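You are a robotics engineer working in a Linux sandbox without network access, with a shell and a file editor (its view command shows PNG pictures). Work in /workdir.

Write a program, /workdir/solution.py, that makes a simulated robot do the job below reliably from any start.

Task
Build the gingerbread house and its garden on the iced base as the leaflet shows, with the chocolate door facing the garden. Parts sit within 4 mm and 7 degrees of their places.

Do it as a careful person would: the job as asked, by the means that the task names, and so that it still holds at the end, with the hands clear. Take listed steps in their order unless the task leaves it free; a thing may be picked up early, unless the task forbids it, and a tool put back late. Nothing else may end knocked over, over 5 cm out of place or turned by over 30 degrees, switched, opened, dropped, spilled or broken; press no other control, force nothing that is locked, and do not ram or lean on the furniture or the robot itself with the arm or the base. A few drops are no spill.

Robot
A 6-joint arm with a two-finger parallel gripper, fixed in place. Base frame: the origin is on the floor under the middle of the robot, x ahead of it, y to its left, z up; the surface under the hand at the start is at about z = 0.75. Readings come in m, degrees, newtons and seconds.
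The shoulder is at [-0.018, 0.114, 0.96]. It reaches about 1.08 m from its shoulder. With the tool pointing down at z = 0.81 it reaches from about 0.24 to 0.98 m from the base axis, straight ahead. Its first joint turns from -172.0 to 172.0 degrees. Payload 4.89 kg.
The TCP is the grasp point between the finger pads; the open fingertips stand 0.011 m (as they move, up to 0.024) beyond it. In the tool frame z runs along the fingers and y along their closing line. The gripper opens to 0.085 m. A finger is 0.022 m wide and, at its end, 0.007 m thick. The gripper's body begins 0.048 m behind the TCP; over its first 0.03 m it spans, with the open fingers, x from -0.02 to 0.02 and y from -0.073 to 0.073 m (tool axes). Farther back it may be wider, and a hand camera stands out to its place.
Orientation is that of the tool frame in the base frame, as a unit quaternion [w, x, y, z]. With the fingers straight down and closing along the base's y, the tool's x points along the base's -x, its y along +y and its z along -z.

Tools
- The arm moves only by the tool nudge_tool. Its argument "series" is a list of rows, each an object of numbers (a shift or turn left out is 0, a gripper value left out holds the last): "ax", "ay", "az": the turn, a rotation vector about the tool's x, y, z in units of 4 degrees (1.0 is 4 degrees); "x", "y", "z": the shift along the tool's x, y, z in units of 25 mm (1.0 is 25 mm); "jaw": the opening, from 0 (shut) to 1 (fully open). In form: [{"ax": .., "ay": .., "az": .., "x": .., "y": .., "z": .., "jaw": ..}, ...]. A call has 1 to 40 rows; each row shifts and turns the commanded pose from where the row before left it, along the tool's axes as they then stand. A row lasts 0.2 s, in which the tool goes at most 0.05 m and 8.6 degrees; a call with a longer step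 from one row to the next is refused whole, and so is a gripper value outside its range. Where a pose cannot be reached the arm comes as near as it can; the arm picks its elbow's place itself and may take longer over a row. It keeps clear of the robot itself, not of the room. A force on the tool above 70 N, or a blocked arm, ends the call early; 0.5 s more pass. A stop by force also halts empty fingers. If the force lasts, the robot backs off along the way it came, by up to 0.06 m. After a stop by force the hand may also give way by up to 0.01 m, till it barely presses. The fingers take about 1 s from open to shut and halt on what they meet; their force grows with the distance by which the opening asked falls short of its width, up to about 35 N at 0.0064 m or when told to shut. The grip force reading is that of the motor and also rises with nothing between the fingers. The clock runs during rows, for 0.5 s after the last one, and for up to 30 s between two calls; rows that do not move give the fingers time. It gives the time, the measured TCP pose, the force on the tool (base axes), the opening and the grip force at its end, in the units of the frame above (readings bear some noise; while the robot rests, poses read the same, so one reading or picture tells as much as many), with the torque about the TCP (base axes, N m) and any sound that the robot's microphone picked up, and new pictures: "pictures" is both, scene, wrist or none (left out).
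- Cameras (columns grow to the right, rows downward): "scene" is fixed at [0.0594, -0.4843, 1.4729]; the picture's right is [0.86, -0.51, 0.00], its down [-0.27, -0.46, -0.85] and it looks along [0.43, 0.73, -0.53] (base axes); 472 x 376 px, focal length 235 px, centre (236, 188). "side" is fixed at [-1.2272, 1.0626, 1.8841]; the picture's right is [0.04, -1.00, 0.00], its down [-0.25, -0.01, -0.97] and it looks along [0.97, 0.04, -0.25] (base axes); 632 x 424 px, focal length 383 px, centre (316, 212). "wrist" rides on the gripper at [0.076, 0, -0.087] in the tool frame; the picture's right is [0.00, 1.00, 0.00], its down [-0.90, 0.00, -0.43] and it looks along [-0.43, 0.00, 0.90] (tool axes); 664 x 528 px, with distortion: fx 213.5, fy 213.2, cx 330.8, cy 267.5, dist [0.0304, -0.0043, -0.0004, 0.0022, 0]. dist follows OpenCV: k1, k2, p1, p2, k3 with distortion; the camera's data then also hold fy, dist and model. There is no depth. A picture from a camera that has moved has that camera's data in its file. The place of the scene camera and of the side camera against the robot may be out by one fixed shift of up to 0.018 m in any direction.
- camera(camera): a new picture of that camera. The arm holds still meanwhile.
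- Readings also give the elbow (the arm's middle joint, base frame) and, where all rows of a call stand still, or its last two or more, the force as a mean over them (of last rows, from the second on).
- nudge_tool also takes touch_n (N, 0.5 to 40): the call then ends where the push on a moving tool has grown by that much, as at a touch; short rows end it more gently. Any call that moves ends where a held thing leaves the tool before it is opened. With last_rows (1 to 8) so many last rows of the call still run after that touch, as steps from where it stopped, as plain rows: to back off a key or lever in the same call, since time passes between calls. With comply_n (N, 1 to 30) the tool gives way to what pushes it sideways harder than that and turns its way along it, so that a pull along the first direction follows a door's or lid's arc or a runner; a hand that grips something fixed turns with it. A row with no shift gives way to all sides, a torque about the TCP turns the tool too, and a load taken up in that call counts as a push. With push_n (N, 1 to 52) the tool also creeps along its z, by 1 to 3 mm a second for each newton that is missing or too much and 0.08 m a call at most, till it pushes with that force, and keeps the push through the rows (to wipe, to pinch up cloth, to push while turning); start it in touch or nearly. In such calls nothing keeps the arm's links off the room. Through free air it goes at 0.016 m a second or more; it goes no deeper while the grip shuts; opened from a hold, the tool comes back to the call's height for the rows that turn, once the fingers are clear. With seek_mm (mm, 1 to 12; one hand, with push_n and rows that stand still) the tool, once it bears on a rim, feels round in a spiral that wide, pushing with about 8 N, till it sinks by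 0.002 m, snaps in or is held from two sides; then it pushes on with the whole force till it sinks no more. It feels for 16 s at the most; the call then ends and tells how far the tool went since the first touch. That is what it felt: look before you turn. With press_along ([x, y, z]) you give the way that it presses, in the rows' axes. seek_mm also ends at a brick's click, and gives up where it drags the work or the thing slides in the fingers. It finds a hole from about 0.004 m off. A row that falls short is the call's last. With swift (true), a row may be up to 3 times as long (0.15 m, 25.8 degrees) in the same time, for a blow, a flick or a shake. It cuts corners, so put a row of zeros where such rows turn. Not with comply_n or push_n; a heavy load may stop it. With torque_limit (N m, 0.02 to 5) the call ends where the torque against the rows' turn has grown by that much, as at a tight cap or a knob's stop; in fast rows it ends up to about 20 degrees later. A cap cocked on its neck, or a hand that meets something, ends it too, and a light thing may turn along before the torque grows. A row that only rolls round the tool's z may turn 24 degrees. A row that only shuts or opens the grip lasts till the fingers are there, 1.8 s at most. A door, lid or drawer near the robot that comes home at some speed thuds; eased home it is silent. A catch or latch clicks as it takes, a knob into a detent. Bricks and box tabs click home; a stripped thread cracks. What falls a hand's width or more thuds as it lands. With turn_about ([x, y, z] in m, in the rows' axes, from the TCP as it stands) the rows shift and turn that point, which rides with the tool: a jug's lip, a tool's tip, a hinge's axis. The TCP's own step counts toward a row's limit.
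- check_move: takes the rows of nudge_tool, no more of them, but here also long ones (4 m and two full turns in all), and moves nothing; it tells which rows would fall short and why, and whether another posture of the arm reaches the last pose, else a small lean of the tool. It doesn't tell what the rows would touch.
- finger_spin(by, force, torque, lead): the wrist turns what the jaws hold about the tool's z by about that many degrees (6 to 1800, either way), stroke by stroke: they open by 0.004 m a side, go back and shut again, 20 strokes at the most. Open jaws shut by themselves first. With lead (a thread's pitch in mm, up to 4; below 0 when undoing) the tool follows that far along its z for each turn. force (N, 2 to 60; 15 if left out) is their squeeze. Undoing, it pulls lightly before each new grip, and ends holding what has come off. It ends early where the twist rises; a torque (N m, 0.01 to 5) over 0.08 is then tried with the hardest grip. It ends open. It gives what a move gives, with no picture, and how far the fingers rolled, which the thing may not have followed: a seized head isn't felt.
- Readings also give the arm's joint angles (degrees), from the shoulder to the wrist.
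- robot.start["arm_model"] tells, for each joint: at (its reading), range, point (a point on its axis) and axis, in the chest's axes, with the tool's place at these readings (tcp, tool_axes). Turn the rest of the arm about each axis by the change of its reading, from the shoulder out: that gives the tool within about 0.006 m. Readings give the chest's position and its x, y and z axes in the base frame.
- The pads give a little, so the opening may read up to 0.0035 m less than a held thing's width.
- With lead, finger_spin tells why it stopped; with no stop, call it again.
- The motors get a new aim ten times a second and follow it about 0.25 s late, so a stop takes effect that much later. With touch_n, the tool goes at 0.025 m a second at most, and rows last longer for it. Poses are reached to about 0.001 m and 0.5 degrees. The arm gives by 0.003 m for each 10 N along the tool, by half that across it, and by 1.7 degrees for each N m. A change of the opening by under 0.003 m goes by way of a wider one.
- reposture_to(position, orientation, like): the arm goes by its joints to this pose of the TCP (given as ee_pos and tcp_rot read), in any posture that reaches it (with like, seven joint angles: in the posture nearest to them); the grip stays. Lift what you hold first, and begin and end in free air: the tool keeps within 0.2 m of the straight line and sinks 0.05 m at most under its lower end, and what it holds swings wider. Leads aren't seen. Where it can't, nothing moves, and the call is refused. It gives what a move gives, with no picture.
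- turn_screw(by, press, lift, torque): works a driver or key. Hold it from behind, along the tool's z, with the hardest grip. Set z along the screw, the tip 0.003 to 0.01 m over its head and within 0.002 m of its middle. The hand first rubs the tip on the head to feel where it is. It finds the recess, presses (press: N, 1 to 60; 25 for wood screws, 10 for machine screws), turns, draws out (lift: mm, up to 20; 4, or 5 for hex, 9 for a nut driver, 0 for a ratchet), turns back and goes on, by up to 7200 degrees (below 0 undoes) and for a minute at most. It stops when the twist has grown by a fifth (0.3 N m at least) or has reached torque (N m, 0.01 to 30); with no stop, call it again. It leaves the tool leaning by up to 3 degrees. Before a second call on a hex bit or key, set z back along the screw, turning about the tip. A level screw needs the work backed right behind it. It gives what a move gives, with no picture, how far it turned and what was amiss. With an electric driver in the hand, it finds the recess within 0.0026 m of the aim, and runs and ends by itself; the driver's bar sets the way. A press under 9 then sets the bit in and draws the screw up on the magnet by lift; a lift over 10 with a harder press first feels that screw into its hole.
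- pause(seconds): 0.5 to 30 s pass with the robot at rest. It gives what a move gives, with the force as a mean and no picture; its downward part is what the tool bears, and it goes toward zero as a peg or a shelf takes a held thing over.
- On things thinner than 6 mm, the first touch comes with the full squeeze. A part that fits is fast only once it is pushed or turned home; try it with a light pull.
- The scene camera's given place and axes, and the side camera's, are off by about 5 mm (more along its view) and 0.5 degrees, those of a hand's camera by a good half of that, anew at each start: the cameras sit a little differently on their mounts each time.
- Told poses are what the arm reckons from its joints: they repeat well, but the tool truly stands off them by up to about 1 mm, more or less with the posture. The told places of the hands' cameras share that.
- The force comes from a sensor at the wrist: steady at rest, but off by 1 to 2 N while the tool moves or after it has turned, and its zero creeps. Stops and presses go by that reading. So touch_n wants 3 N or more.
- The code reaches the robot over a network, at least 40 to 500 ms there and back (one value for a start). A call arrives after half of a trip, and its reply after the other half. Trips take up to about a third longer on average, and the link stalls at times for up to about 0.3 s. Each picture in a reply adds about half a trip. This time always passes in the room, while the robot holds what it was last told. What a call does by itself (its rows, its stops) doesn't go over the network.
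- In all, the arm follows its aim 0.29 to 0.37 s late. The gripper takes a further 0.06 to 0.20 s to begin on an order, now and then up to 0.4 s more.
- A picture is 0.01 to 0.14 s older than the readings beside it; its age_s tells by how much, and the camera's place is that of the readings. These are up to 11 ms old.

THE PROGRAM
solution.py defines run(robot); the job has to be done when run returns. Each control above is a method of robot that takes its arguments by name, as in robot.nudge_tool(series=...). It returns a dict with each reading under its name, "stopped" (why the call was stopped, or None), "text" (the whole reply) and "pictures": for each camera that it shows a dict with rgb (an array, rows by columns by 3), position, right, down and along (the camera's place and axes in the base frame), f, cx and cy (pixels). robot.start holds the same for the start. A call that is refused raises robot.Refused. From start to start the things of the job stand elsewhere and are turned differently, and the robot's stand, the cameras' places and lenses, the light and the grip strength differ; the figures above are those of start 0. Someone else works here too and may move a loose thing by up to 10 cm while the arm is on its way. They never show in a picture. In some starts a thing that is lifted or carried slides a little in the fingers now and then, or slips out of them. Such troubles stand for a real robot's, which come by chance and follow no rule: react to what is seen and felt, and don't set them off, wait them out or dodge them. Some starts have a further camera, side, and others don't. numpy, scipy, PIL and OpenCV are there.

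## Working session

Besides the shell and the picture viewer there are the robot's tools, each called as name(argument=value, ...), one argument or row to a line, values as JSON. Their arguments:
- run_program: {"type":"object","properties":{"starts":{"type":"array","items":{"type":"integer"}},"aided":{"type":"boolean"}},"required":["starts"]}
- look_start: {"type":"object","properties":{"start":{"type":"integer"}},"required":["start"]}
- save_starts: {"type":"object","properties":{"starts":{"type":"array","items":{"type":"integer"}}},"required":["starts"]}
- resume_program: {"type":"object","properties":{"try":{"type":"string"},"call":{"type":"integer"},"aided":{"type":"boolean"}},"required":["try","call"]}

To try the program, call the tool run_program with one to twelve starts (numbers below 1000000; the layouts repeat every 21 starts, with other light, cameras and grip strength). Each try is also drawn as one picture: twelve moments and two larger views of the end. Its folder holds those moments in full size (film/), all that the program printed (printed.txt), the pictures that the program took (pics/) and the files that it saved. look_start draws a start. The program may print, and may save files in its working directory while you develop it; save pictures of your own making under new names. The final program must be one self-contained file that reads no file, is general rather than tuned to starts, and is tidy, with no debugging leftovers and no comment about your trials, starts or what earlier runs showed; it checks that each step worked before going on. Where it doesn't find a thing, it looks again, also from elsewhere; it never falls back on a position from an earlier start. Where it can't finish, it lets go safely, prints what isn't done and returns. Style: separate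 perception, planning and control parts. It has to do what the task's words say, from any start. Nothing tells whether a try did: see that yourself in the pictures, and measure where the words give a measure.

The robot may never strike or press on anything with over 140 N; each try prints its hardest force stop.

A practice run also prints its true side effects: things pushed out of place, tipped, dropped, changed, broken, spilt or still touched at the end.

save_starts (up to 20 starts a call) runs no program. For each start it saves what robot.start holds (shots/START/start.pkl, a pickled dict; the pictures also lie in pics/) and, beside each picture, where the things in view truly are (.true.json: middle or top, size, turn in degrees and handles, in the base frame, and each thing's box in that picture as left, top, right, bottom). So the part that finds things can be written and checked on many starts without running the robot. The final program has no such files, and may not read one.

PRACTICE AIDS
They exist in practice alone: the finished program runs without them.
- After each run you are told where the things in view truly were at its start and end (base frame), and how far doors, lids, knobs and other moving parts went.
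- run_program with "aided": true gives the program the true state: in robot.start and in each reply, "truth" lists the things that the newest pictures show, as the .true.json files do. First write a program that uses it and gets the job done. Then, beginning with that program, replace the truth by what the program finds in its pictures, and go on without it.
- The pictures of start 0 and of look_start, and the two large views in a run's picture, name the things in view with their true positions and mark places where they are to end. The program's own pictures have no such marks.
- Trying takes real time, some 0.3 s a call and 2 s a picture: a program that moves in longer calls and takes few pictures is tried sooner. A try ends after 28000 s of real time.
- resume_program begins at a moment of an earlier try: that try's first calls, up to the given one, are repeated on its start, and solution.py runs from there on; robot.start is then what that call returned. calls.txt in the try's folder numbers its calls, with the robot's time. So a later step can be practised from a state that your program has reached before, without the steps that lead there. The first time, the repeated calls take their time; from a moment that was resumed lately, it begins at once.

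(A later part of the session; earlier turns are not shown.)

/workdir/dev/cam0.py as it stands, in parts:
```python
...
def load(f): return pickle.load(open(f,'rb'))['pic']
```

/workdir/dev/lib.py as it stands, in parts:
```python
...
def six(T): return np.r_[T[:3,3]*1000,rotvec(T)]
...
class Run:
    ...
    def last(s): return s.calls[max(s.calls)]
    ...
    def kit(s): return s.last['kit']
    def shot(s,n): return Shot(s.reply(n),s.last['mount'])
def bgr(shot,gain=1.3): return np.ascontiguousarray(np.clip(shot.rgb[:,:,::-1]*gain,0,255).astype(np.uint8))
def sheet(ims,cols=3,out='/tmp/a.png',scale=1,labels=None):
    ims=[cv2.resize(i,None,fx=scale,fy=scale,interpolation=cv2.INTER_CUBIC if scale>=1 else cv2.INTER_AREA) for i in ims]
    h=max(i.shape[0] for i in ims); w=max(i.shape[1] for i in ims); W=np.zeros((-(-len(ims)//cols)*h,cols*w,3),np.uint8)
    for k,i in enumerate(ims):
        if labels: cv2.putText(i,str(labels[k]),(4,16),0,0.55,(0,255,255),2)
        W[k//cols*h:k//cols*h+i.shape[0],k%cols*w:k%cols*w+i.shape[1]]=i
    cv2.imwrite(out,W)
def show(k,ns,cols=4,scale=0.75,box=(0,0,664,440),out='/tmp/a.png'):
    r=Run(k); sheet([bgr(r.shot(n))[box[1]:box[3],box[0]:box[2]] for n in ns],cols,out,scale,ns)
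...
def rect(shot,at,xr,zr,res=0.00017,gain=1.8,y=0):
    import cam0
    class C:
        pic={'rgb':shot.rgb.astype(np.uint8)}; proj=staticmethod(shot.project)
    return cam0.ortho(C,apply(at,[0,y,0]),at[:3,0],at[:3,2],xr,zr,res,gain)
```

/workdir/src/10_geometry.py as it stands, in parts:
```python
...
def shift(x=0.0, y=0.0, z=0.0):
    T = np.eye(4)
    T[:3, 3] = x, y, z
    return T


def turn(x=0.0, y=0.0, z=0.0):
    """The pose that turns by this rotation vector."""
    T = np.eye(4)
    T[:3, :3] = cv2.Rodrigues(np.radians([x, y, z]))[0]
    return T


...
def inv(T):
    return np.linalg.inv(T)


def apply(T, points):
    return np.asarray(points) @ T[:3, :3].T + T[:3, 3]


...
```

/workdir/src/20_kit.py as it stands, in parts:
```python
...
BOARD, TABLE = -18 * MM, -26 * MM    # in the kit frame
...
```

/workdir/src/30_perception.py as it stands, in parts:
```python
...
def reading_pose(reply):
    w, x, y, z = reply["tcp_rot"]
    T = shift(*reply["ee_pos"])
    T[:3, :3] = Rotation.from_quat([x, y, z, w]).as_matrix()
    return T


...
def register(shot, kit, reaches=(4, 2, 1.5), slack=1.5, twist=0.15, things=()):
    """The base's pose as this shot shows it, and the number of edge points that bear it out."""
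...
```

run_program(
  starts=[0,2,17],
  aided=true,
)

```text
start 0: the program ran to its end; ended at 80 s after 37 calls; force stops 0; side effects: none; picture: runs/009_start0/film.png
truly, at the start (base frame, m): gingerbread wall middle [0.481, 0.389, 0.794], turned -135.0 degrees; door gable middle [0.413, 0.457, 0.808], turned -135.0 degrees; roof panel middle [0.354, 0.283, 0.772], turned 135.0 degrees; biscuit tree middle [0.735, 0.134, 0.799], turned -135.0 degrees; biscuit fence middle [0.803, 0.067, 0.78], turned -135.0 degrees; cake pop middle [0.686, 0.091, 0.766], turned -84.0 degrees; gingerbread wall middle [0.449, 0.421, 0.794], turned -135.0 degrees; plain gable middle [0.378, 0.491, 0.808], turned -135.0 degrees; roof panel middle [0.265, 0.371, 0.772], turned 135.0 degrees; biscuit tree middle [0.767, 0.103, 0.799], turned -135.0 degrees; biscuit fence middle [0.834, 0.035, 0.78], turned -135.0 degrees; cake pop middle [0.732, -0.011, 0.791], turned 135.0 degrees; candy stick middle [0.654, -0.046, 0.77], turned 45.0 degrees; iced base middle [0.569, 0.223, 0.767], turned -45.0 degrees; gingerbread leaflet middle [0.763, 0.476, 0.883], turned -41.0 degrees; grey pastry board middle [0.555, 0.209, 0.761], turned -45.0 degrees
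truly, at the end (base frame, m): gingerbread wall middle [0.481, 0.389, 0.794], turned -135.0 degrees; door gable middle [0.413, 0.457, 0.808], turned -135.0 degrees; roof panel middle [0.354, 0.283, 0.772], turned 135.0 degrees; biscuit tree middle [0.735, 0.134, 0.799], turned -135.0 degrees; biscuit fence middle [0.803, 0.067, 0.78], turned -135.0 degrees; cake pop middle [0.686, 0.091, 0.766], turned -84.0 degrees; gingerbread wall middle [0.449, 0.421, 0.794], turned -135.0 degrees; plain gable middle [0.378, 0.491, 0.808], turned -135.0 degrees; roof panel middle [0.265, 0.371, 0.772], turned 135.0 degrees; biscuit tree middle [0.767, 0.103, 0.799], turned -135.0 degrees; biscuit fence middle [0.834, 0.035, 0.78], turned -135.0 degrees; cake pop middle [0.732, -0.01, 0.791], turned 135.0 degrees; candy stick middle [0.654, -0.046, 0.77], turned 45.0 degrees; iced base middle [0.569, 0.223, 0.767], turned -45.0 degrees; grey pastry board middle [0.555, 0.209, 0.761], turned -45.0 degrees; gingerbread leaflet middle [0.763, 0.476, 0.883], turned -41.0 degrees
[(array([176.07, -10.61, -10.00]), [0.024, 0.024, 0.062], -39.0, 79), (array([280.72, -50.20,  15.00]), [0.024, 0.024, 0.062], 180.0, 0)]
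24 0.0244 0.0 0.0244 0.0 None [(array([280.72, -50.20,  15.00]), [0.024, 0.024, 0.062], 180.0, 0)] [(array([280.72, -50.20,  15.00]), [0.024, 0.024, 0.062], 180.0, 0)]
23.5 0.0235 0.5 0.0235 0.8 None [(array([280.01, -49.50,  21.00]), [0.024, 0.024, 0.062], 180.0, 1)] [(array([280.72, -50.20,  15.00]), [0.024, 0.024, 0.062], 180.0, 0)]
23 0.0235 0.2 0.0235 0.0 None [(array([280.01, -49.50,  21.00]), [0.024, 0.024, 0.062], 180.0, 1)] [(array([280.72, -50.20,  15.00]), [0.024, 0.024, 0.062], 180.0, 0)]
22.6 0.0229 0.6 0.0229 0.5 None [(array([280.01, -49.50,  21.00]), [0.024, 0.024, 0.062], 180.0, 0)] [(array([280.01, -49.50,  15.00]), [0.024, 0.024, 0.062], 180.0, 0)]
22.2 0.0225 1.3 0.0225 0.9 None [(array([280.01, -49.50,  21.00]), [0.024, 0.024, 0.062], 180.0, 0)] [(array([280.01, -49.50,  15.00]), [0.024, 0.024, 0.062], 180.0, 0)]
21.8 0.0225 0.1 0.0225 0.2 stopped in row 1: the held thing left the tool; the commanded pose is now the measured one [(array([280.01, -49.50,  15.00]), [0.024, 0.024, 0.062], 180.0, 0)] [(array([280.01, -49.50,  15.00]), [0.024, 0.024, 0.062], 180.0, 0)]
ball [ 0.16 -0.03 -0.01] [ 0.63  0.78  0.00] 51.0
0.0235 0.7 [(array([175.36,  -9.90, -10.00]), [0.024, 0.024, 0.062], -39.0, 79), (array([280.01, -49.50,  15.00]), [0.024, 0.024, 0.062], 180.0, 0)]
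0.0235 1.0 [(array([176.07, -10.61,  79.00]), [0.024, 0.024, 0.062], -39.0, 79), (array([280.01, -49.50,  15.00]), [0.024, 0.024, 0.062], 180.0, 0)]
0.0235 0.3 [(array([176.07, -10.61,  79.00]), [0.024, 0.024, 0.062], -39.0, 80), (array([280.01, -49.50,  15.00]), [0.024, 0.024, 0.062], 180.0, 0)]
[(array([176.07, -10.61, -10.00]), [0.024, 0.024, 0.062], -39.0, 79), (array([280.01, -49.50,  15.00]), [0.024, 0.024, 0.062], 180.0, 0)]

start 2: the program ran to its end; ended at 57 s after 29 calls; force stops 0; side effects: house pop0 broken; picture: runs/009_start2/film.png
truly, at the start (base frame, m): gingerbread wall middle [0.445, 0.424, 0.794], turned -135.0 degrees; door gable middle [0.377, 0.492, 0.808], turned -135.0 degrees; roof panel middle [0.318, 0.318, 0.772], turned 135.0 degrees; biscuit tree middle [0.7, 0.17, 0.799], turned -135.0 degrees; biscuit fence middle [0.767, 0.103, 0.78], turned -135.0 degrees; cake pop middle [0.636, 0.109, 0.766], turned 72.0 degrees; gingerbread wall middle [0.414, 0.456, 0.794], turned -135.0 degrees; plain gable middle [0.343, 0.527, 0.808], turned -135.0 degrees; roof panel middle [0.23, 0.407, 0.772], turned 135.0 degrees; biscuit tree middle [0.732, 0.138, 0.799], turned -135.0 degrees; biscuit fence middle [0.799, 0.071, 0.78], turned -135.0 degrees; cake pop middle [0.696, 0.025, 0.791], turned 135.0 degrees; candy stick middle [0.619, -0.011, 0.77], turned 45.0 degrees; iced base middle [0.534, 0.258, 0.767], turned -45.0 degrees; grey pastry board middle [0.52, 0.244, 0.761], turned -45.0 degrees
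truly, at the end (base frame, m): gingerbread wall middle [0.445, 0.424, 0.794], turned -135.0 degrees; door gable middle [0.377, 0.492, 0.808], turned -135.0 degrees; roof panel middle [0.318, 0.318, 0.772], turned 135.0 degrees; biscuit tree middle [0.7, 0.17, 0.799], turned -135.0 degrees; biscuit fence middle [0.767, 0.103, 0.78], turned -135.0 degrees; cake pop middle [0.637, 0.108, 0.766], turned 73.0 degrees; gingerbread wall middle [0.414, 0.456, 0.794], turned -135.0 degrees; plain gable middle [0.343, 0.527, 0.808], turned -135.0 degrees; roof panel middle [0.23, 0.407, 0.772], turned 135.0 degrees; biscuit tree middle [0.732, 0.138, 0.799], turned -135.0 degrees; biscuit fence middle [0.799, 0.071, 0.78], turned -135.0 degrees; candy stick middle [0.619, -0.011, 0.77], turned 45.0 degrees; iced base middle [0.534, 0.258, 0.767], turned -45.0 degrees; grey pastry board middle [0.52, 0.244, 0.761], turned -45.0 degrees; gingerbread leaflet middle [0.727, 0.504, 0.883], turned -44.0 degrees
[(array([177.48, -33.23, -10.00]), [0.024, 0.024, 0.062], 117.0, 79), (array([279.31, -50.20,  15.00]), [0.024, 0.024, 0.062], 180.0, 0)]
23 0.0232 0.6 0.0232 0.2 None [(array([280.01, -49.50,  20.00]), [0.024, 0.024, 0.062], 180.0, 1)] [(array([279.31, -50.20,  15.00]), [0.024, 0.024, 0.062], 180.0, 0)]
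23 0.0232 0.8 0.0232 0.2 None [(array([279.31, -50.20,  20.00]), [0.024, 0.024, 0.062], 180.0, 1)] [(array([279.31, -50.20,  15.00]), [0.024, 0.024, 0.062], 180.0, 0)]
23 0.0232 0.9 0.0232 0.6 None [(array([279.31, -50.20,  20.00]), [0.024, 0.024, 0.062], 180.0, 1)] [(array([279.31, -50.20,  15.00]), [0.024, 0.024, 0.062], 180.0, 0)]
23 0.0232 0.6 0.0232 0.2 None [(array([280.01, -50.91,  20.00]), [0.024, 0.024, 0.062], 180.0, 1)] [(array([279.31, -50.20,  15.00]), [0.024, 0.024, 0.062], 180.0, 0)]
ball [ 0.19 -0.02 -0.01] [-0.89 -0.45  0.00] 27.0
0.004 16.7 [(array([177.48, -33.23,  -9.00]), [0.024, 0.024, 0.062], 118.0, 79), (array([279.31, -50.20,  15.00]), [0.024, 0.024, 0.062], 180.0, 0)]
0.0032 16.0 [(array([178.19, -33.94,  83.00]), [0.024, 0.024, 0.062], 118.0, 80), (array([279.31, -50.20,  15.00]), [0.024, 0.024, 0.062], 180.0, 0)]
0.0032 15.9 [(array([178.90, -33.23,  83.00]), [0.024, 0.024, 0.062], 118.0, 80), (array([279.31, -50.20,  15.00]), [0.024, 0.024, 0.062], 180.0, 0)]
[(array([178.90, -33.23, -10.00]), [0.024, 0.024, 0.062], 118.0, 79), (array([279.31, -50.20,  15.00]), [0.024, 0.024, 0.062], 180.0, 0)]

start 17: the program ran to its end; ended at 46 s after 25 calls; force stops 0; side effects: none; picture: runs/009_start17/film.png
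truly, at the start (base frame, m): gingerbread wall middle [0.587, 0.424, 0.794], turned -135.0 degrees; door gable middle [0.519, 0.492, 0.808], turned -135.0 degrees; roof panel middle [0.46, 0.318, 0.772], turned 135.0 degrees; biscuit tree middle [0.841, 0.17, 0.799], turned -135.0 degrees; biscuit fence middle [0.909, 0.103, 0.78], turned -135.0 degrees; cake pop middle [0.746, 0.098, 0.766], turned 112.0 degrees; gingerbread wall middle [0.555, 0.456, 0.794], turned -135.0 degrees; plain gable middle [0.484, 0.527, 0.808], turned -135.0 degrees; roof panel middle [0.371, 0.407, 0.772], turned 135.0 degrees; biscuit tree middle [0.873, 0.138, 0.799], turned -135.0 degrees; biscuit fence middle [0.94, 0.071, 0.78], turned -135.0 degrees; cake pop middle [0.838, 0.025, 0.791], turned 135.0 degrees; candy stick middle [0.76, -0.011, 0.77], turned 45.0 degrees; grey pastry board middle [0.661, 0.244, 0.761], turned -45.0 degrees; iced base middle [0.675, 0.258, 0.767], turned -45.0 degrees
truly, at the end (base frame, m): gingerbread wall middle [0.587, 0.424, 0.794], turned -135.0 degrees; door gable middle [0.519, 0.492, 0.808], turned -135.0 degrees; roof panel middle [0.46, 0.318, 0.772], turned 135.0 degrees; biscuit tree middle [0.841, 0.17, 0.799], turned -135.0 degrees; biscuit fence middle [0.909, 0.103, 0.78], turned -135.0 degrees; cake pop middle [0.746, 0.098, 0.766], turned 112.0 degrees; gingerbread wall middle [0.555, 0.456, 0.794], turned -135.0 degrees; plain gable middle [0.484, 0.527, 0.808], turned -135.0 degrees; roof panel middle [0.371, 0.407, 0.772], turned 135.0 degrees; biscuit tree middle [0.873, 0.138, 0.799], turned -135.0 degrees; biscuit fence middle [0.94, 0.071, 0.78], turned -135.0 degrees; cake pop middle [0.836, 0.023, 0.791], turned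 135.0 degrees; candy stick middle [0.76, -0.011, 0.77], turned 45.0 degrees; grey pastry board middle [0.661, 0.244, 0.761], turned -45.0 degrees; iced base middle [0.675, 0.258, 0.767], turned -45.0 degrees; gingerbread leaflet middle [0.885, 0.47, 0.883], turned -48.0 degrees
[(array([163.34, -62.93, -10.00]), [0.024, 0.024, 0.062], 157.0, 79), (array([280.01, -49.50,  15.00]), [0.024, 0.024, 0.062], 180.0, 0)]
22.5 0.0228 0.5 0.0228 0.3 None [(array([280.01, -49.50,  21.00]), [0.024, 0.024, 0.062], 180.0, 0)] [(array([278.60, -50.91,  15.00]), [0.024, 0.024, 0.062], 180.0, 4)]
22.5 0.0224 0.7 0.0224 0.7 None [(array([280.01, -50.91,  20.00]), [0.024, 0.024, 0.062], 180.0, 3)] [(array([280.01, -52.33,  15.00]), [0.024, 0.024, 0.062], 180.0, 6)]
22.5 0.0228 0.6 0.0228 0.5 None [(array([280.01, -52.33,  20.00]), [0.024, 0.024, 0.062], 180.0, 5)] [(array([280.01, -52.33,  15.00]), [0.024, 0.024, 0.062], 180.0, 6)]
ball [ 0.17 -0.05 -0.01] [-0.39 -0.92  0.00] 67.0
0.0228 0.5 [(array([162.63, -63.64, -10.00]), [0.024, 0.024, 0.062], 157.0, 79), (array([280.01, -52.33,  15.00]), [0.024, 0.024, 0.062], 180.0, 6)]
0.0228 0.4 [(array([162.63, -63.64,  80.00]), [0.024, 0.024, 0.062], 157.0, 79), (array([280.01, -52.33,  15.00]), [0.024, 0.024, 0.062], 180.0, 6)]
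0.0228 0.6 [(array([162.63, -63.64,  80.00]), [0.024, 0.024, 0.062], 157.0, 79), (array([280.01, -52.33,  15.00]), [0.024, 0.024, 0.062], 180.0, 6)]
[(array([163.34, -62.93, -10.00]), [0.024, 0.024, 0.062], 157.0, 79), (array([280.01, -52.33,  15.00]), [0.024, 0.024, 0.062], 180.0, 6)]
```

```bash
cd /workdir && python3 - <<'E'
import pickle,json
d=pickle.load(open('shots/0/start.pkl','rb'))
print(d.keys()); print(json.dumps(d['arm_model']))
for s in range(20):
    d=pickle.load(open(f'shots/{s}/start.pkl','rb'))
    print(s,d['ee_pos'],d['tcp_rot'],d['arm_model']['joints'][0]['point'] if 'joints' in d['arm_model'] else '',d['chest position'] if 'chest position' in d else '')
E
grep -h -i "short\|allow" runs/00*/log.txt runs/00*/printed.txt | head -5 | cut -c1-400; python3 - <<'E'
import pickle
c=pickle.load(open('/workdir/runs/009_start0/calls.pkl','rb'))
print(c[3]['text'][:1500]); print(c[3].keys())
E
```

```text
dict_keys(['stopped', 'text', 'time', 'ee_pos', 'tcp_rot', 'wrist_force', 'wrist_torque', 'width', 'gripper_force', 'joint angles', 'elbow', 'chest position', 'chest axes', 'pictures', 'arm_model'])
{"at": [34.34, 11.44, 0.0, 90.19, 101.63, 90.0, 34.35], "range": [[-170.0, 170.0], [-95.0, 112.0], [0.0, 0.0], [2.0, 164.0], [-66.0, 273.0], [-170.0, 170.0], [-175.0, 175.0]], "point": [[0.06, 0.0, 0.0], [-0.0179, 0.1139, 0.0], [-0.0179, 0.1139, 0.0], [0.1257, 0.0533, 0.4166], [0.4427, 0.27, 0.3375], [0.371, 0.3748, 0.3375], [0.4536, 0.4312, 0.2375]], "axis": [[0.0, 0.0, 1.0], [-0.5642, 0.8257, 0.0], [0.0, 0.0, 0.0], [-0.5642, 0.8257, 0.0], [0.5642, -0.8257, 0.0], [-0.8257, -0.5642, 0.0], [0.0, 0.0, -1.0]], "slides": [false, false, false, false, false, false, false], "tcp": [0.4536, 0.4312, 0.0955], "tool_axes": [[-1.0, 0.0002, 0.0], [0.0002, 1.0, 0.0], [0.0, 0.0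, -1.0]]}
0 [0.4536, 0.4313, 1.0555] [0.0, 0.0, 1.0, 0.0]  [0.0, -0.0, 0.96]
1 [0.5434, 0.137, 1.0097] [0.001, 0.0, 1.0, 0.0]  [-0.0001, 0.0001, 0.9601]
2 [0.2881, 0.348, 1.1068] [0.0, 0.0, 1.0, 0.0]  [0.0001, -0.0, 0.9599]
3 [0.5631, -0.0877, 1.0242] [0.0, 0.0, 1.0, 0.0]  [0.0002, 0.0, 0.96]
4 [0.62, 0.0851, 1.0535] [-0.001, 0.0, 1.0, 0.0]  [0.0, -0.0001, 0.9599]
5 [0.4663, -0.0521, 1.0242] [0.001, -0.001, 1.0, 0.0]  [0.0001, 0.0001, 0.96]
6 [0.643, -0.0581, 1.0857] [0.0, 0.0, 1.0, 0.0]  [0.0001, 0.0001, 0.96]
7 [0.6168, -0.0372, 1.0943] [-0.001, -0.001, 1.0, -0.001]  [0.0002, -0.0001, 0.9601]
8 [0.3463, 0.5209, 1.0181] [0.0, 0.0, 1.0, 0.0]  [-0.0001, 0.0001, 0.9602]
9 [0.6018, 0.0586, 1.0266] [0.0, 0.0, 1.0, 0.0]  [-0.0, -0.0, 0.96]
10 [0.5215, -0.1246, 0.9989] [0.0, 0.001, 1.0, 0.0]  [-0.0001, -0.0002, 0.9599]
11 [0.2259, 0.5096, 1.0958] [0.0, 0.0, 1.0, -0.001]  [0.0001, -0.0002, 0.9599]
12 [0.5122, 0.2274, 1.012] [0.0, 0.0, 1.0, 0.0]  [-0.0001, -0.0001, 0.96]
13 [0.5017, 0.3118, 1.0067] [0.0, 0.0, 1.0, 0.0]  [0.0001, -0.0001, 0.96]
14 [0.209, 0.4005, 1.0633] [0.0, 0.0, 1.0, 0.0]  [-0.0001, -0.0, 0.9599]
15 [0.6067, -0.1271, 1.0275] [-0.001, 0.0, 1.0, 0.0]  [-0.0001, -0.0, 0.96]
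16 [0.1934, 0.4523, 1.0177] [0.0, 0.0, 1.0, 0.0]  [0.0001, -0.0, 0.9598]
17 [0.5516, 0.0983, 1.0076] [0.0, 0.0, 1.0, 0.0]  [0.0001, 0.0002, 0.9599]
18 [0.5237, -0.1503, 1.0973] [0.0, 0.0, 1.0, 0.0]  [-0.0, 0.0, 0.9599]
19 [0.5593, 0.0324, 1.0223] [0.0, 0.0, 1.0, 0.0]  [0.0001, 0.0, 0.96]
joints allow a turn about the tool's z of: [200.0, -140.0]
time: 10.1
ee_pos: [0.7312, -0.0104, 0.8271]
tcp_rot: [-0.001, -0.382, 0.924, 0.001]
wrist_force: [-0.6, -0.3, 1.0]
mean force: [-0.79, -0.46, 0.93]
wrist_torque: [0.04, -0.12, -0.02]
width: 0.0244
gripper_force: 0.0
joint angles: [-12.5, 35.4, 0.0, 91.7, 126.9, 89.9, -57.3]
elbow: [0.3019, -0.046, 1.3059]
joints allow a turn about the tool's z of: [230.0, -110.0]
chest position: [0.0, -0.0, 0.96]
chest axes: [[1.0, 0.0, 0.0], [0.0, 1.0, 0.0], [0.0, 0.0, 1.0]]
dict_keys(['stopped', 'text', 'time', 'ee_pos', 'tcp_rot', 'wrist_force', 'mean force', 'wrist_torque', 'width', 'gripper_force', 'joint angles', 'elbow', "joints allow a turn about the tool's z of", 'chest position', 'chest axes', 'truth', 'pictures', 'call', 'args', 'n', 'kit', 'mount'])
```

```bash
cd /workdir/dev && python3 -c "
from lib import *
r=Run('/workdir/runs/009_start0'); print(r.pics)
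p=r.pics
show('/workdir/runs/009_start0',[p[0],p[1],p[-6],p[-5],p[-4],p[-3]],cols=3,scale=1.6,box=(170,130,500,400))
"
```

```text
[1, 5, 7, 9, 11, 13, 15, 17, 19, 21, 23, 25, 27, 29, 31, 32, 33, 34, 37]
```

View /tmp/a.png

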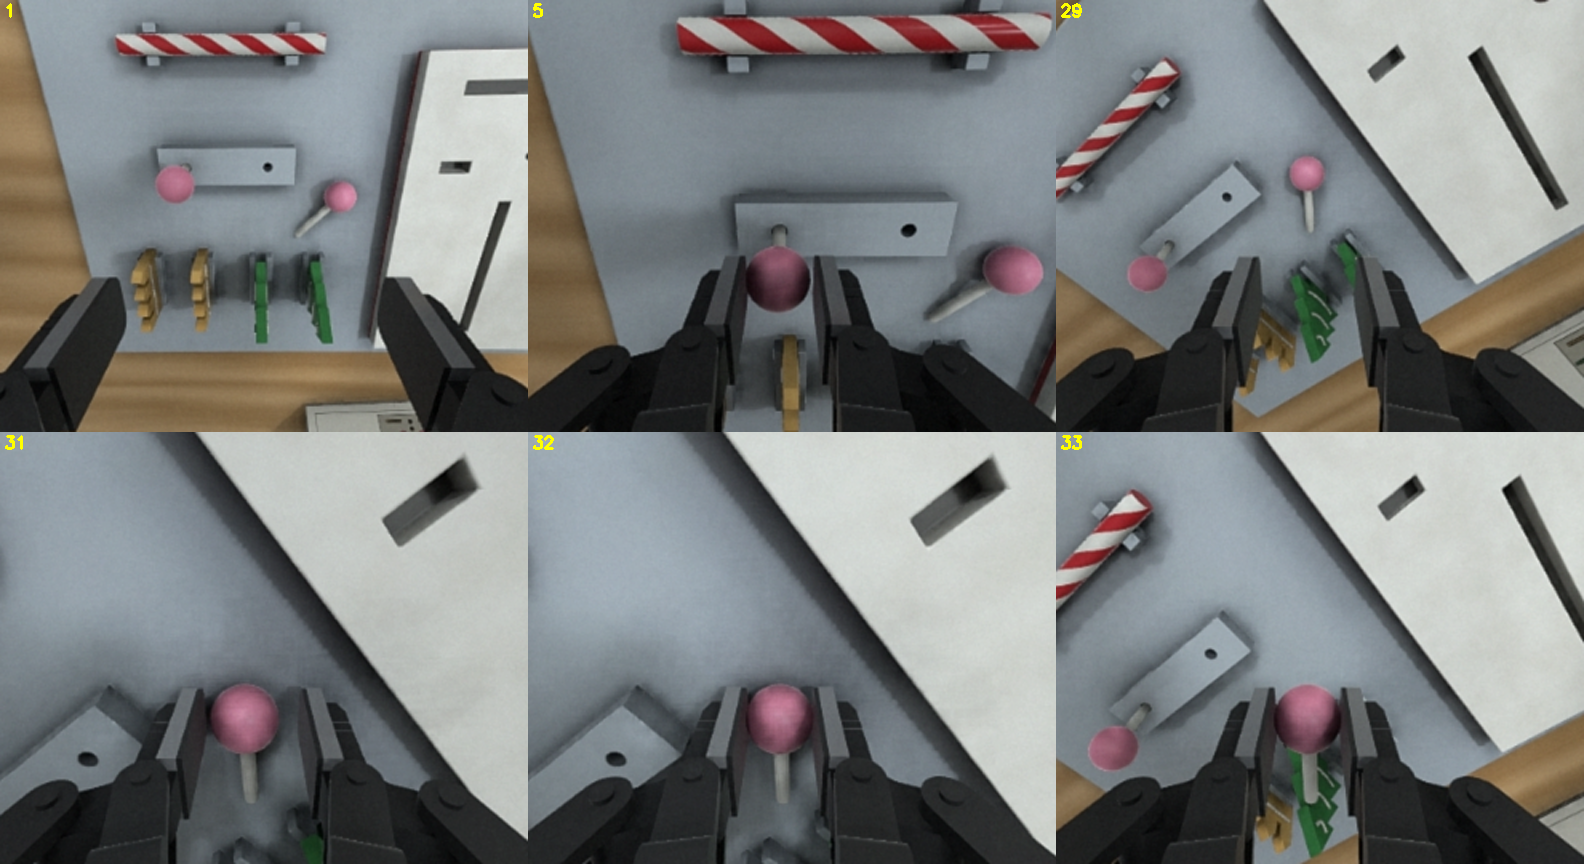

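```bash
cd /workdir/dev && cat cam0.py | sed -n '1,40p'; python3 -c "
from lib import *
r=Run(7); s=r.shot(7); K=r.kit
a=rect(s,K@shift(0.32,0.055,BOARD)@turn(z=90),(-0.04,0.04),(-0.005,0.055),res=0.0001,y=-0.004)
s=r.shot(8)
b=rect(s,K@shift(0.28,-0.05,BOARD),(-0.03,0.03),(0.005,0.07),res=0.0001)
sheet([a,b],2)
"
```

```text
import numpy as np, cv2, pickle
from scipy.spatial.transform import Rotation as Rot
def Rz(d): return Rot.from_euler('z',d,degrees=True).as_matrix()
class Cam:
    def __init__(s,pic,corr=np.zeros(6)):
        s.pic=pic; R=np.array([pic['right'],pic['down'],pic['along']]).T
        u,_,v=np.linalg.svd(R); R=u@v
        s.R=R@Rot.from_rotvec(corr[3:]).as_matrix(); s.p=np.array(pic['position'])+R@corr[:3]
        s.K=np.array([[pic['f'],0,pic['cx']],[0,pic.get('fy',pic['f']),pic['cy']],[0,0,1]]); s.d=np.array(pic.get('dist',np.zeros(5)))
    def proj(s,P):
        Q=(P-s.p)@s.R; x=Q[...,0]/Q[...,2]; y=Q[...,1]/Q[...,2]; r=x*x+y*y; k1,k2,p1,p2,k3=s.d
        g=1+k1*r+k2*r*r+k3*r**3
        return np.stack([s.K[0,0]*(x*g+2*p1*x*y+p2*(r+2*x*x))+s.K[0,2],s.K[1,1]*(y*g+p1*(r+2*y*y)+2*p2*x*y)+s.K[1,2]],-1)
def ortho(cam,o,ex,ey,xr,yr,res,gain=1.5,grid=0.01):
    xs=np.arange(xr[0],xr[1],res); ys=np.arange(yr[1],yr[0],-res); X,Y=np.meshgrid(xs,ys)
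    uv=cam.proj(o+X[...,None]*ex+Y[...,None]*ey).astype(np.float32)
    im=cv2.remap(np.ascontiguousarray(cam.pic['rgb'][:,:,::-1]),uv[...,0],uv[...,1],cv2.INTER_CUBIC)
    im=np.clip(im*float(gain),0,255).astype(np.uint8)
    if grid:
        ov=im.copy()
        for g in np.arange(np.ceil(xr[0]/grid),xr[1]/grid):
            c=int(round((g*grid-xr[0])/res)); cv2.line(ov,(c,0),(c,im.shape[0]),(255,255,0),1); cv2.putText(im,'%d'%round(g*grid*1000),(c-8,10),0,0.33,(0,255,255),1);cv2.putText(ov,'%d'%round(g*grid*1000),(c-8,10),0,0.33,(0,255,255),1)
        for g in np.arange(np.ceil(yr[0]/grid),yr[1]/grid):
            c=int(round((yr[1]-g*grid)/res)); cv2.line(ov,(0,c),(im.shape[1],c),(255,255,0),1); cv2.putText(im,'%d'%round(g*grid*1000),(0,c+4),0,0.33,(0,255,255),1);cv2.putText(ov,'%d'%round(g*grid*1000),(0,c+4),0,0.33,(0,255,255),1)
        im=cv2.addWeighted(im,0.7,ov,0.3,0)
    return im
def load(f): return pickle.load(open(f,'rb'))['pic']
```

View /tmp/a.png

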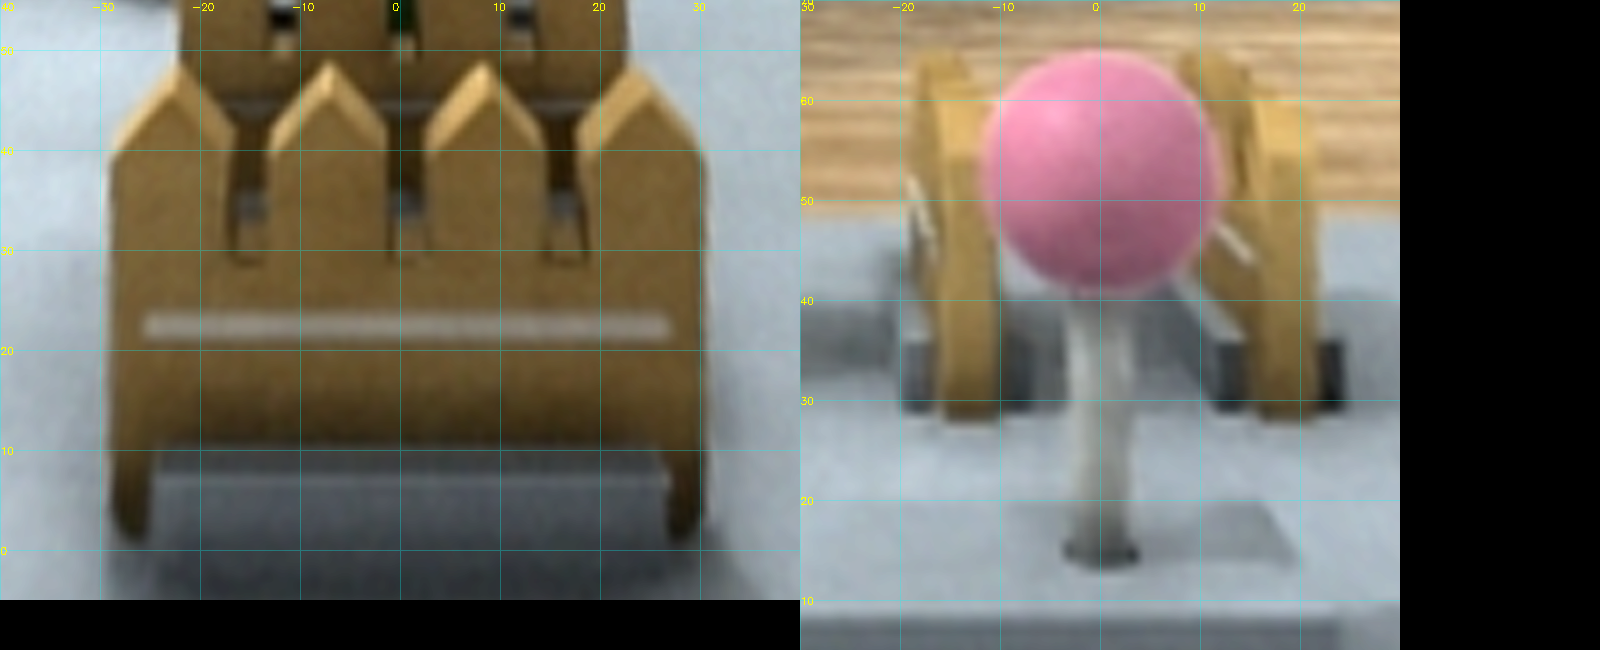

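```bash
cd /workdir/dev && python3 -c "
from lib import *
r=Run('/workdir/runs/009_start0'); s=r.shot(33); s2=r.shot(32)
a=cv2.resize(bgr(s,1.5)[280:380,290:370],None,fx=7,fy=7,interpolation=cv2.INTER_CUBIC)
r7=Run(7); s=r.shot(1); s.mount=r7.last['mount']
K,n=register(s,r7.kit,(6,3,2),5,0.5); print(six(inv(r7.kit)@K),n)
b=rect(s,K@shift(0,0,-0.004)@turn(x=-90),(0.15,0.33),(-0.16,0.1),res=0.00035)
s=r7.shot(8)
c=rect(s,r7.kit@shift(0,-0.143,0),(0.17,0.33),(-0.03,0.04),res=0.00025)
sheet([a,b,c],3)
"
```

```text
[-0.29  0.06 -0.21 -0.05 -0.02 -0.04] 468
```

View /tmp/a.png

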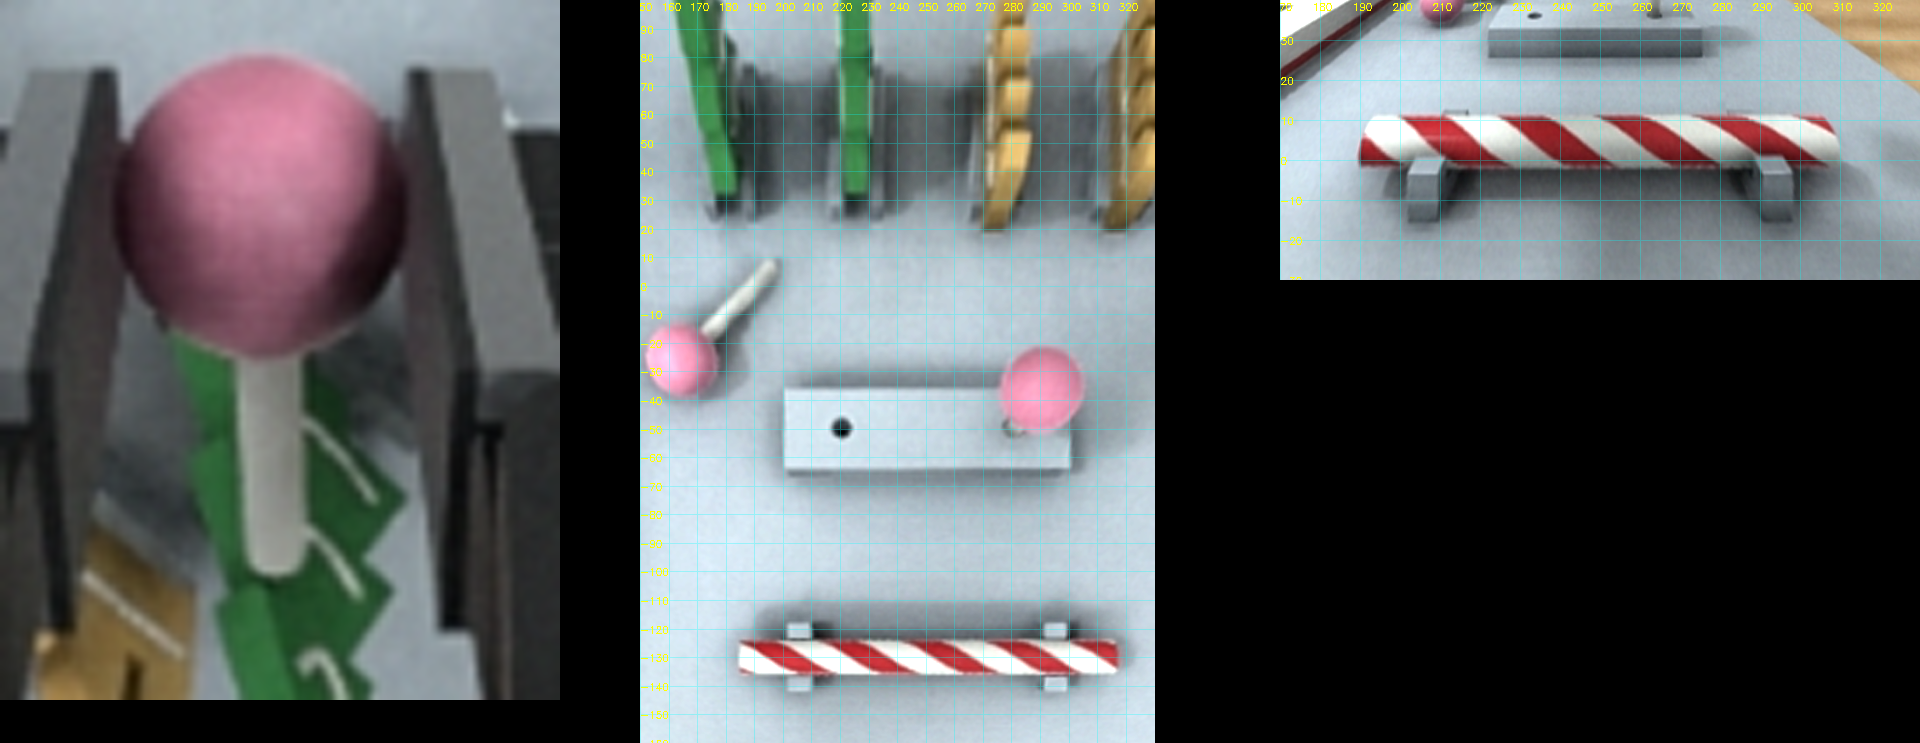

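```bash
cd /workdir && grep -i "heard\|stopped" runs/007_start0/log.txt | cut -c1-260 | head -30; python3 - <<'E'
import cv2,glob
f=sorted(glob.glob('/workdir/runs/009_start0/film/*')); im=cv2.imread(f[9]); print(im.shape); im=cv2.imread('/workdir/runs/009_start0/film.png'); print(im.shape)
E
```

```text
  #16 t62.0 nudge8 [ 42.94  39.46  68.49] h90 F[0.2, 0.0, 0.2] w0.0063 g33.8 PIC touch_n=5 mean force: [-0.43, -0.07, 1.33] stopped in row 8: the force on the tool changed by as much as was asked; the commanded pose now lies on the row's line, as far along as 
  #36 t114.9 nudge27 [-0.70 -2.75 99.49] h180 F[-0.1, -0.2, 1.6] w0.0061 g32.8 PIC touch_n=5 mean force: [-1.01, 0.32, 5.67] stopped in row 27: the force on the tool changed by as much as was asked; the commanded pose now lies on the row's line, as far along a
  #46 t143.9 nudge26 [  0.44  82.81  99.79] h180 F[-0.1, 0.2, 0.7] w0.0057 g32.9 PIC touch_n=5 stopped in row 25: the force on the tool changed by as much as was asked; the commanded pose now lies on the row's line, as far along as the tool got
  #56 t170.4 nudge10 [  64.43   39.35  108.09] h90 F[0.5, 0.2, 1.2] w0.0176 g34.9 PIC touch_n=5 stopped in row 7: the force on the tool changed by as much as was asked; the commanded pose now lies on the row's line, as far along as the tool got
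  #66 t196.3 nudge10 [-64.90  40.91 108.39] h90 F[0.2, -0.5, 0.9] w0.0147 g35.1 PIC touch_n=5 stopped in row 6: the force on the tool changed by as much as was asked; the commanded pose now lies on the row's line, as far along as the tool got
  #82 t235.9 nudge1 [ 179.74   55.30   58.19] h90 F[-0.2, -0.1, 0.1] w0.0088 g34.9 PIC mean force: [-0.08, -0.25, 0.01] heard: crash
  #92 t262.7 nudge1 [ 224.14   54.95   58.09] h90 F[0.0, 0.1, 0.4] w0.0111 g34.7 PIC mean force: [-0.07, 0.29, 0.26] heard: crash
  #102 t289.4 nudge1 [ 274.06   54.75   31.19] h90 F[-0.2, 0.0, 0.3] w0.0147 g34.7 PIC mean force: [-0.03, -0.08, 0.24] heard: crash
  #112 t317.0 nudge1 [ 319.39   54.47   31.59] h90 F[0.1, 0.0, -0.2] w0.008 g34.9 PIC mean force: [0.17, 0.12, -0.26] heard: crash
  #116 t328.6 nudge8 [  62.33 -103.42   46.49] h-180 F[0.6, 0.1, -1.7] w0.008 g34.7 PIC touch_n=5 stopped in row 5: the force on the tool changed by as much as was asked; the commanded pose now lies on the row's line, as far along as the tool got
(400, 640, 3)
(1000, 1280, 3)
```

View /workdir/runs/009_start0/film.png

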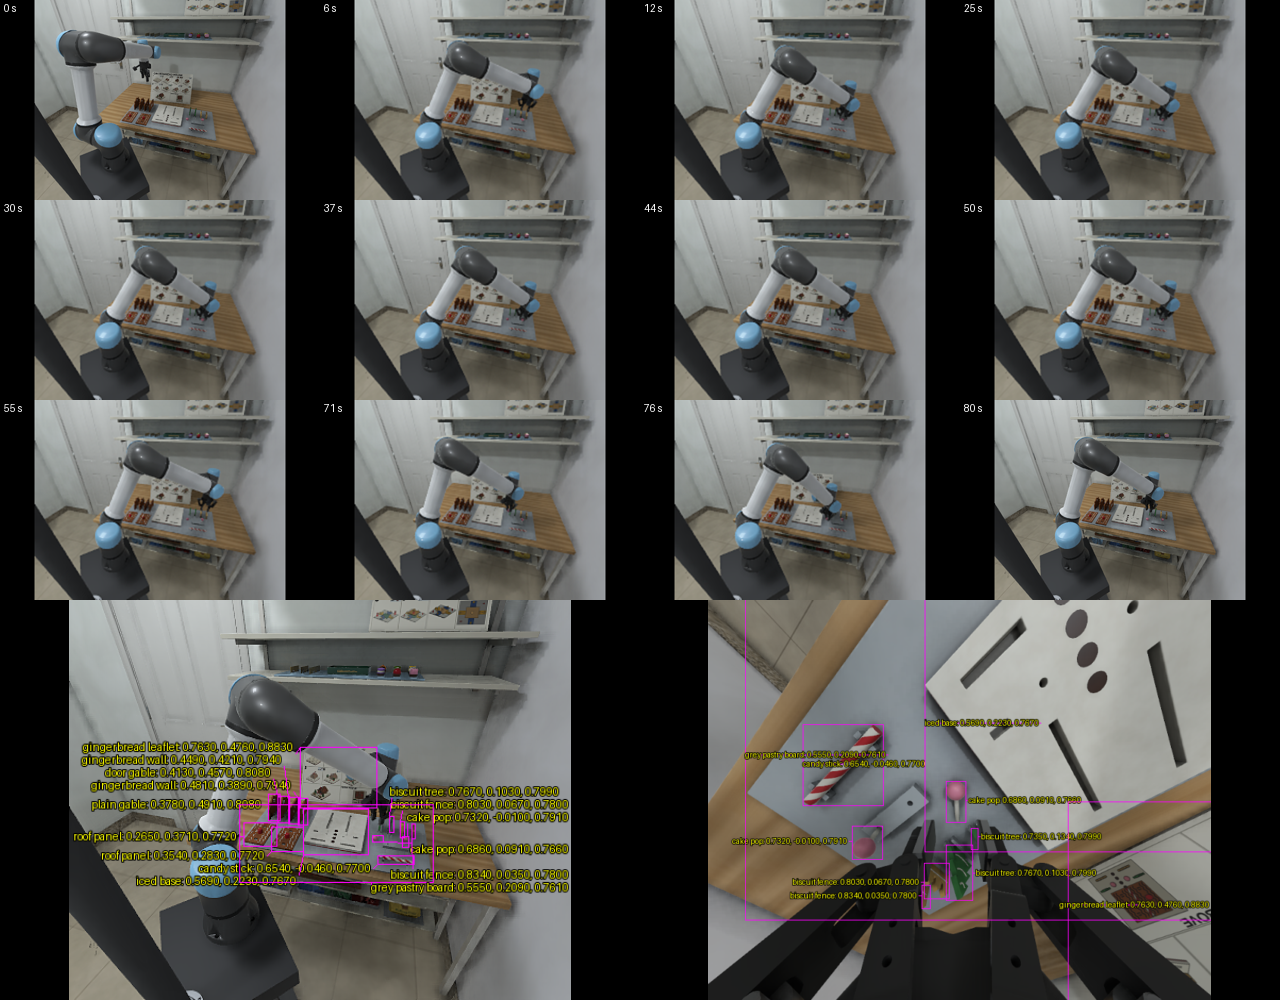

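```bash
cd /workdir/dev && python3 - <<'E'
from lib import *
ims=[]
for s in (0,1,3,5,10,15,18,7):
    d=pickle.load(open(f'/workdir/shots/{s}/start.pkl','rb')); p=d['pictures']['scene']
    R=np.array([p['right'],p['down'],p['along']]); T=reading_pose(d)
    pr=lambda P:(lambda q:q[...,:2]/q[...,2:]*p['f']+[p['cx'],p['cy']])((P-p['position'])@R.T)
    c=pr(apply(T,[0.02,0,-0.1])).astype(int); h=55
    im=cv2.copyMakeBorder(np.ascontiguousarray(p['rgb'][:,:,::-1]),100,100,100,100,0)[c[1]+100-h:c[1]+100+h,c[0]+100-h:c[0]+100+h]
    im=cv2.resize(np.clip(im*1.6,0,255).astype(np.uint8),None,fx=4,fy=4,interpolation=cv2.INTER_CUBIC)
    for P in ([0.076,0,-0.087],[0,0,0]):
        u=(pr(apply(T,P))-c+h+0.5)*4; cv2.circle(im,tuple(u.astype(int)),3,(0,255,255),-1)
    ims.append(im)
sheet(ims,4)
E
```

```text
(no output)
```

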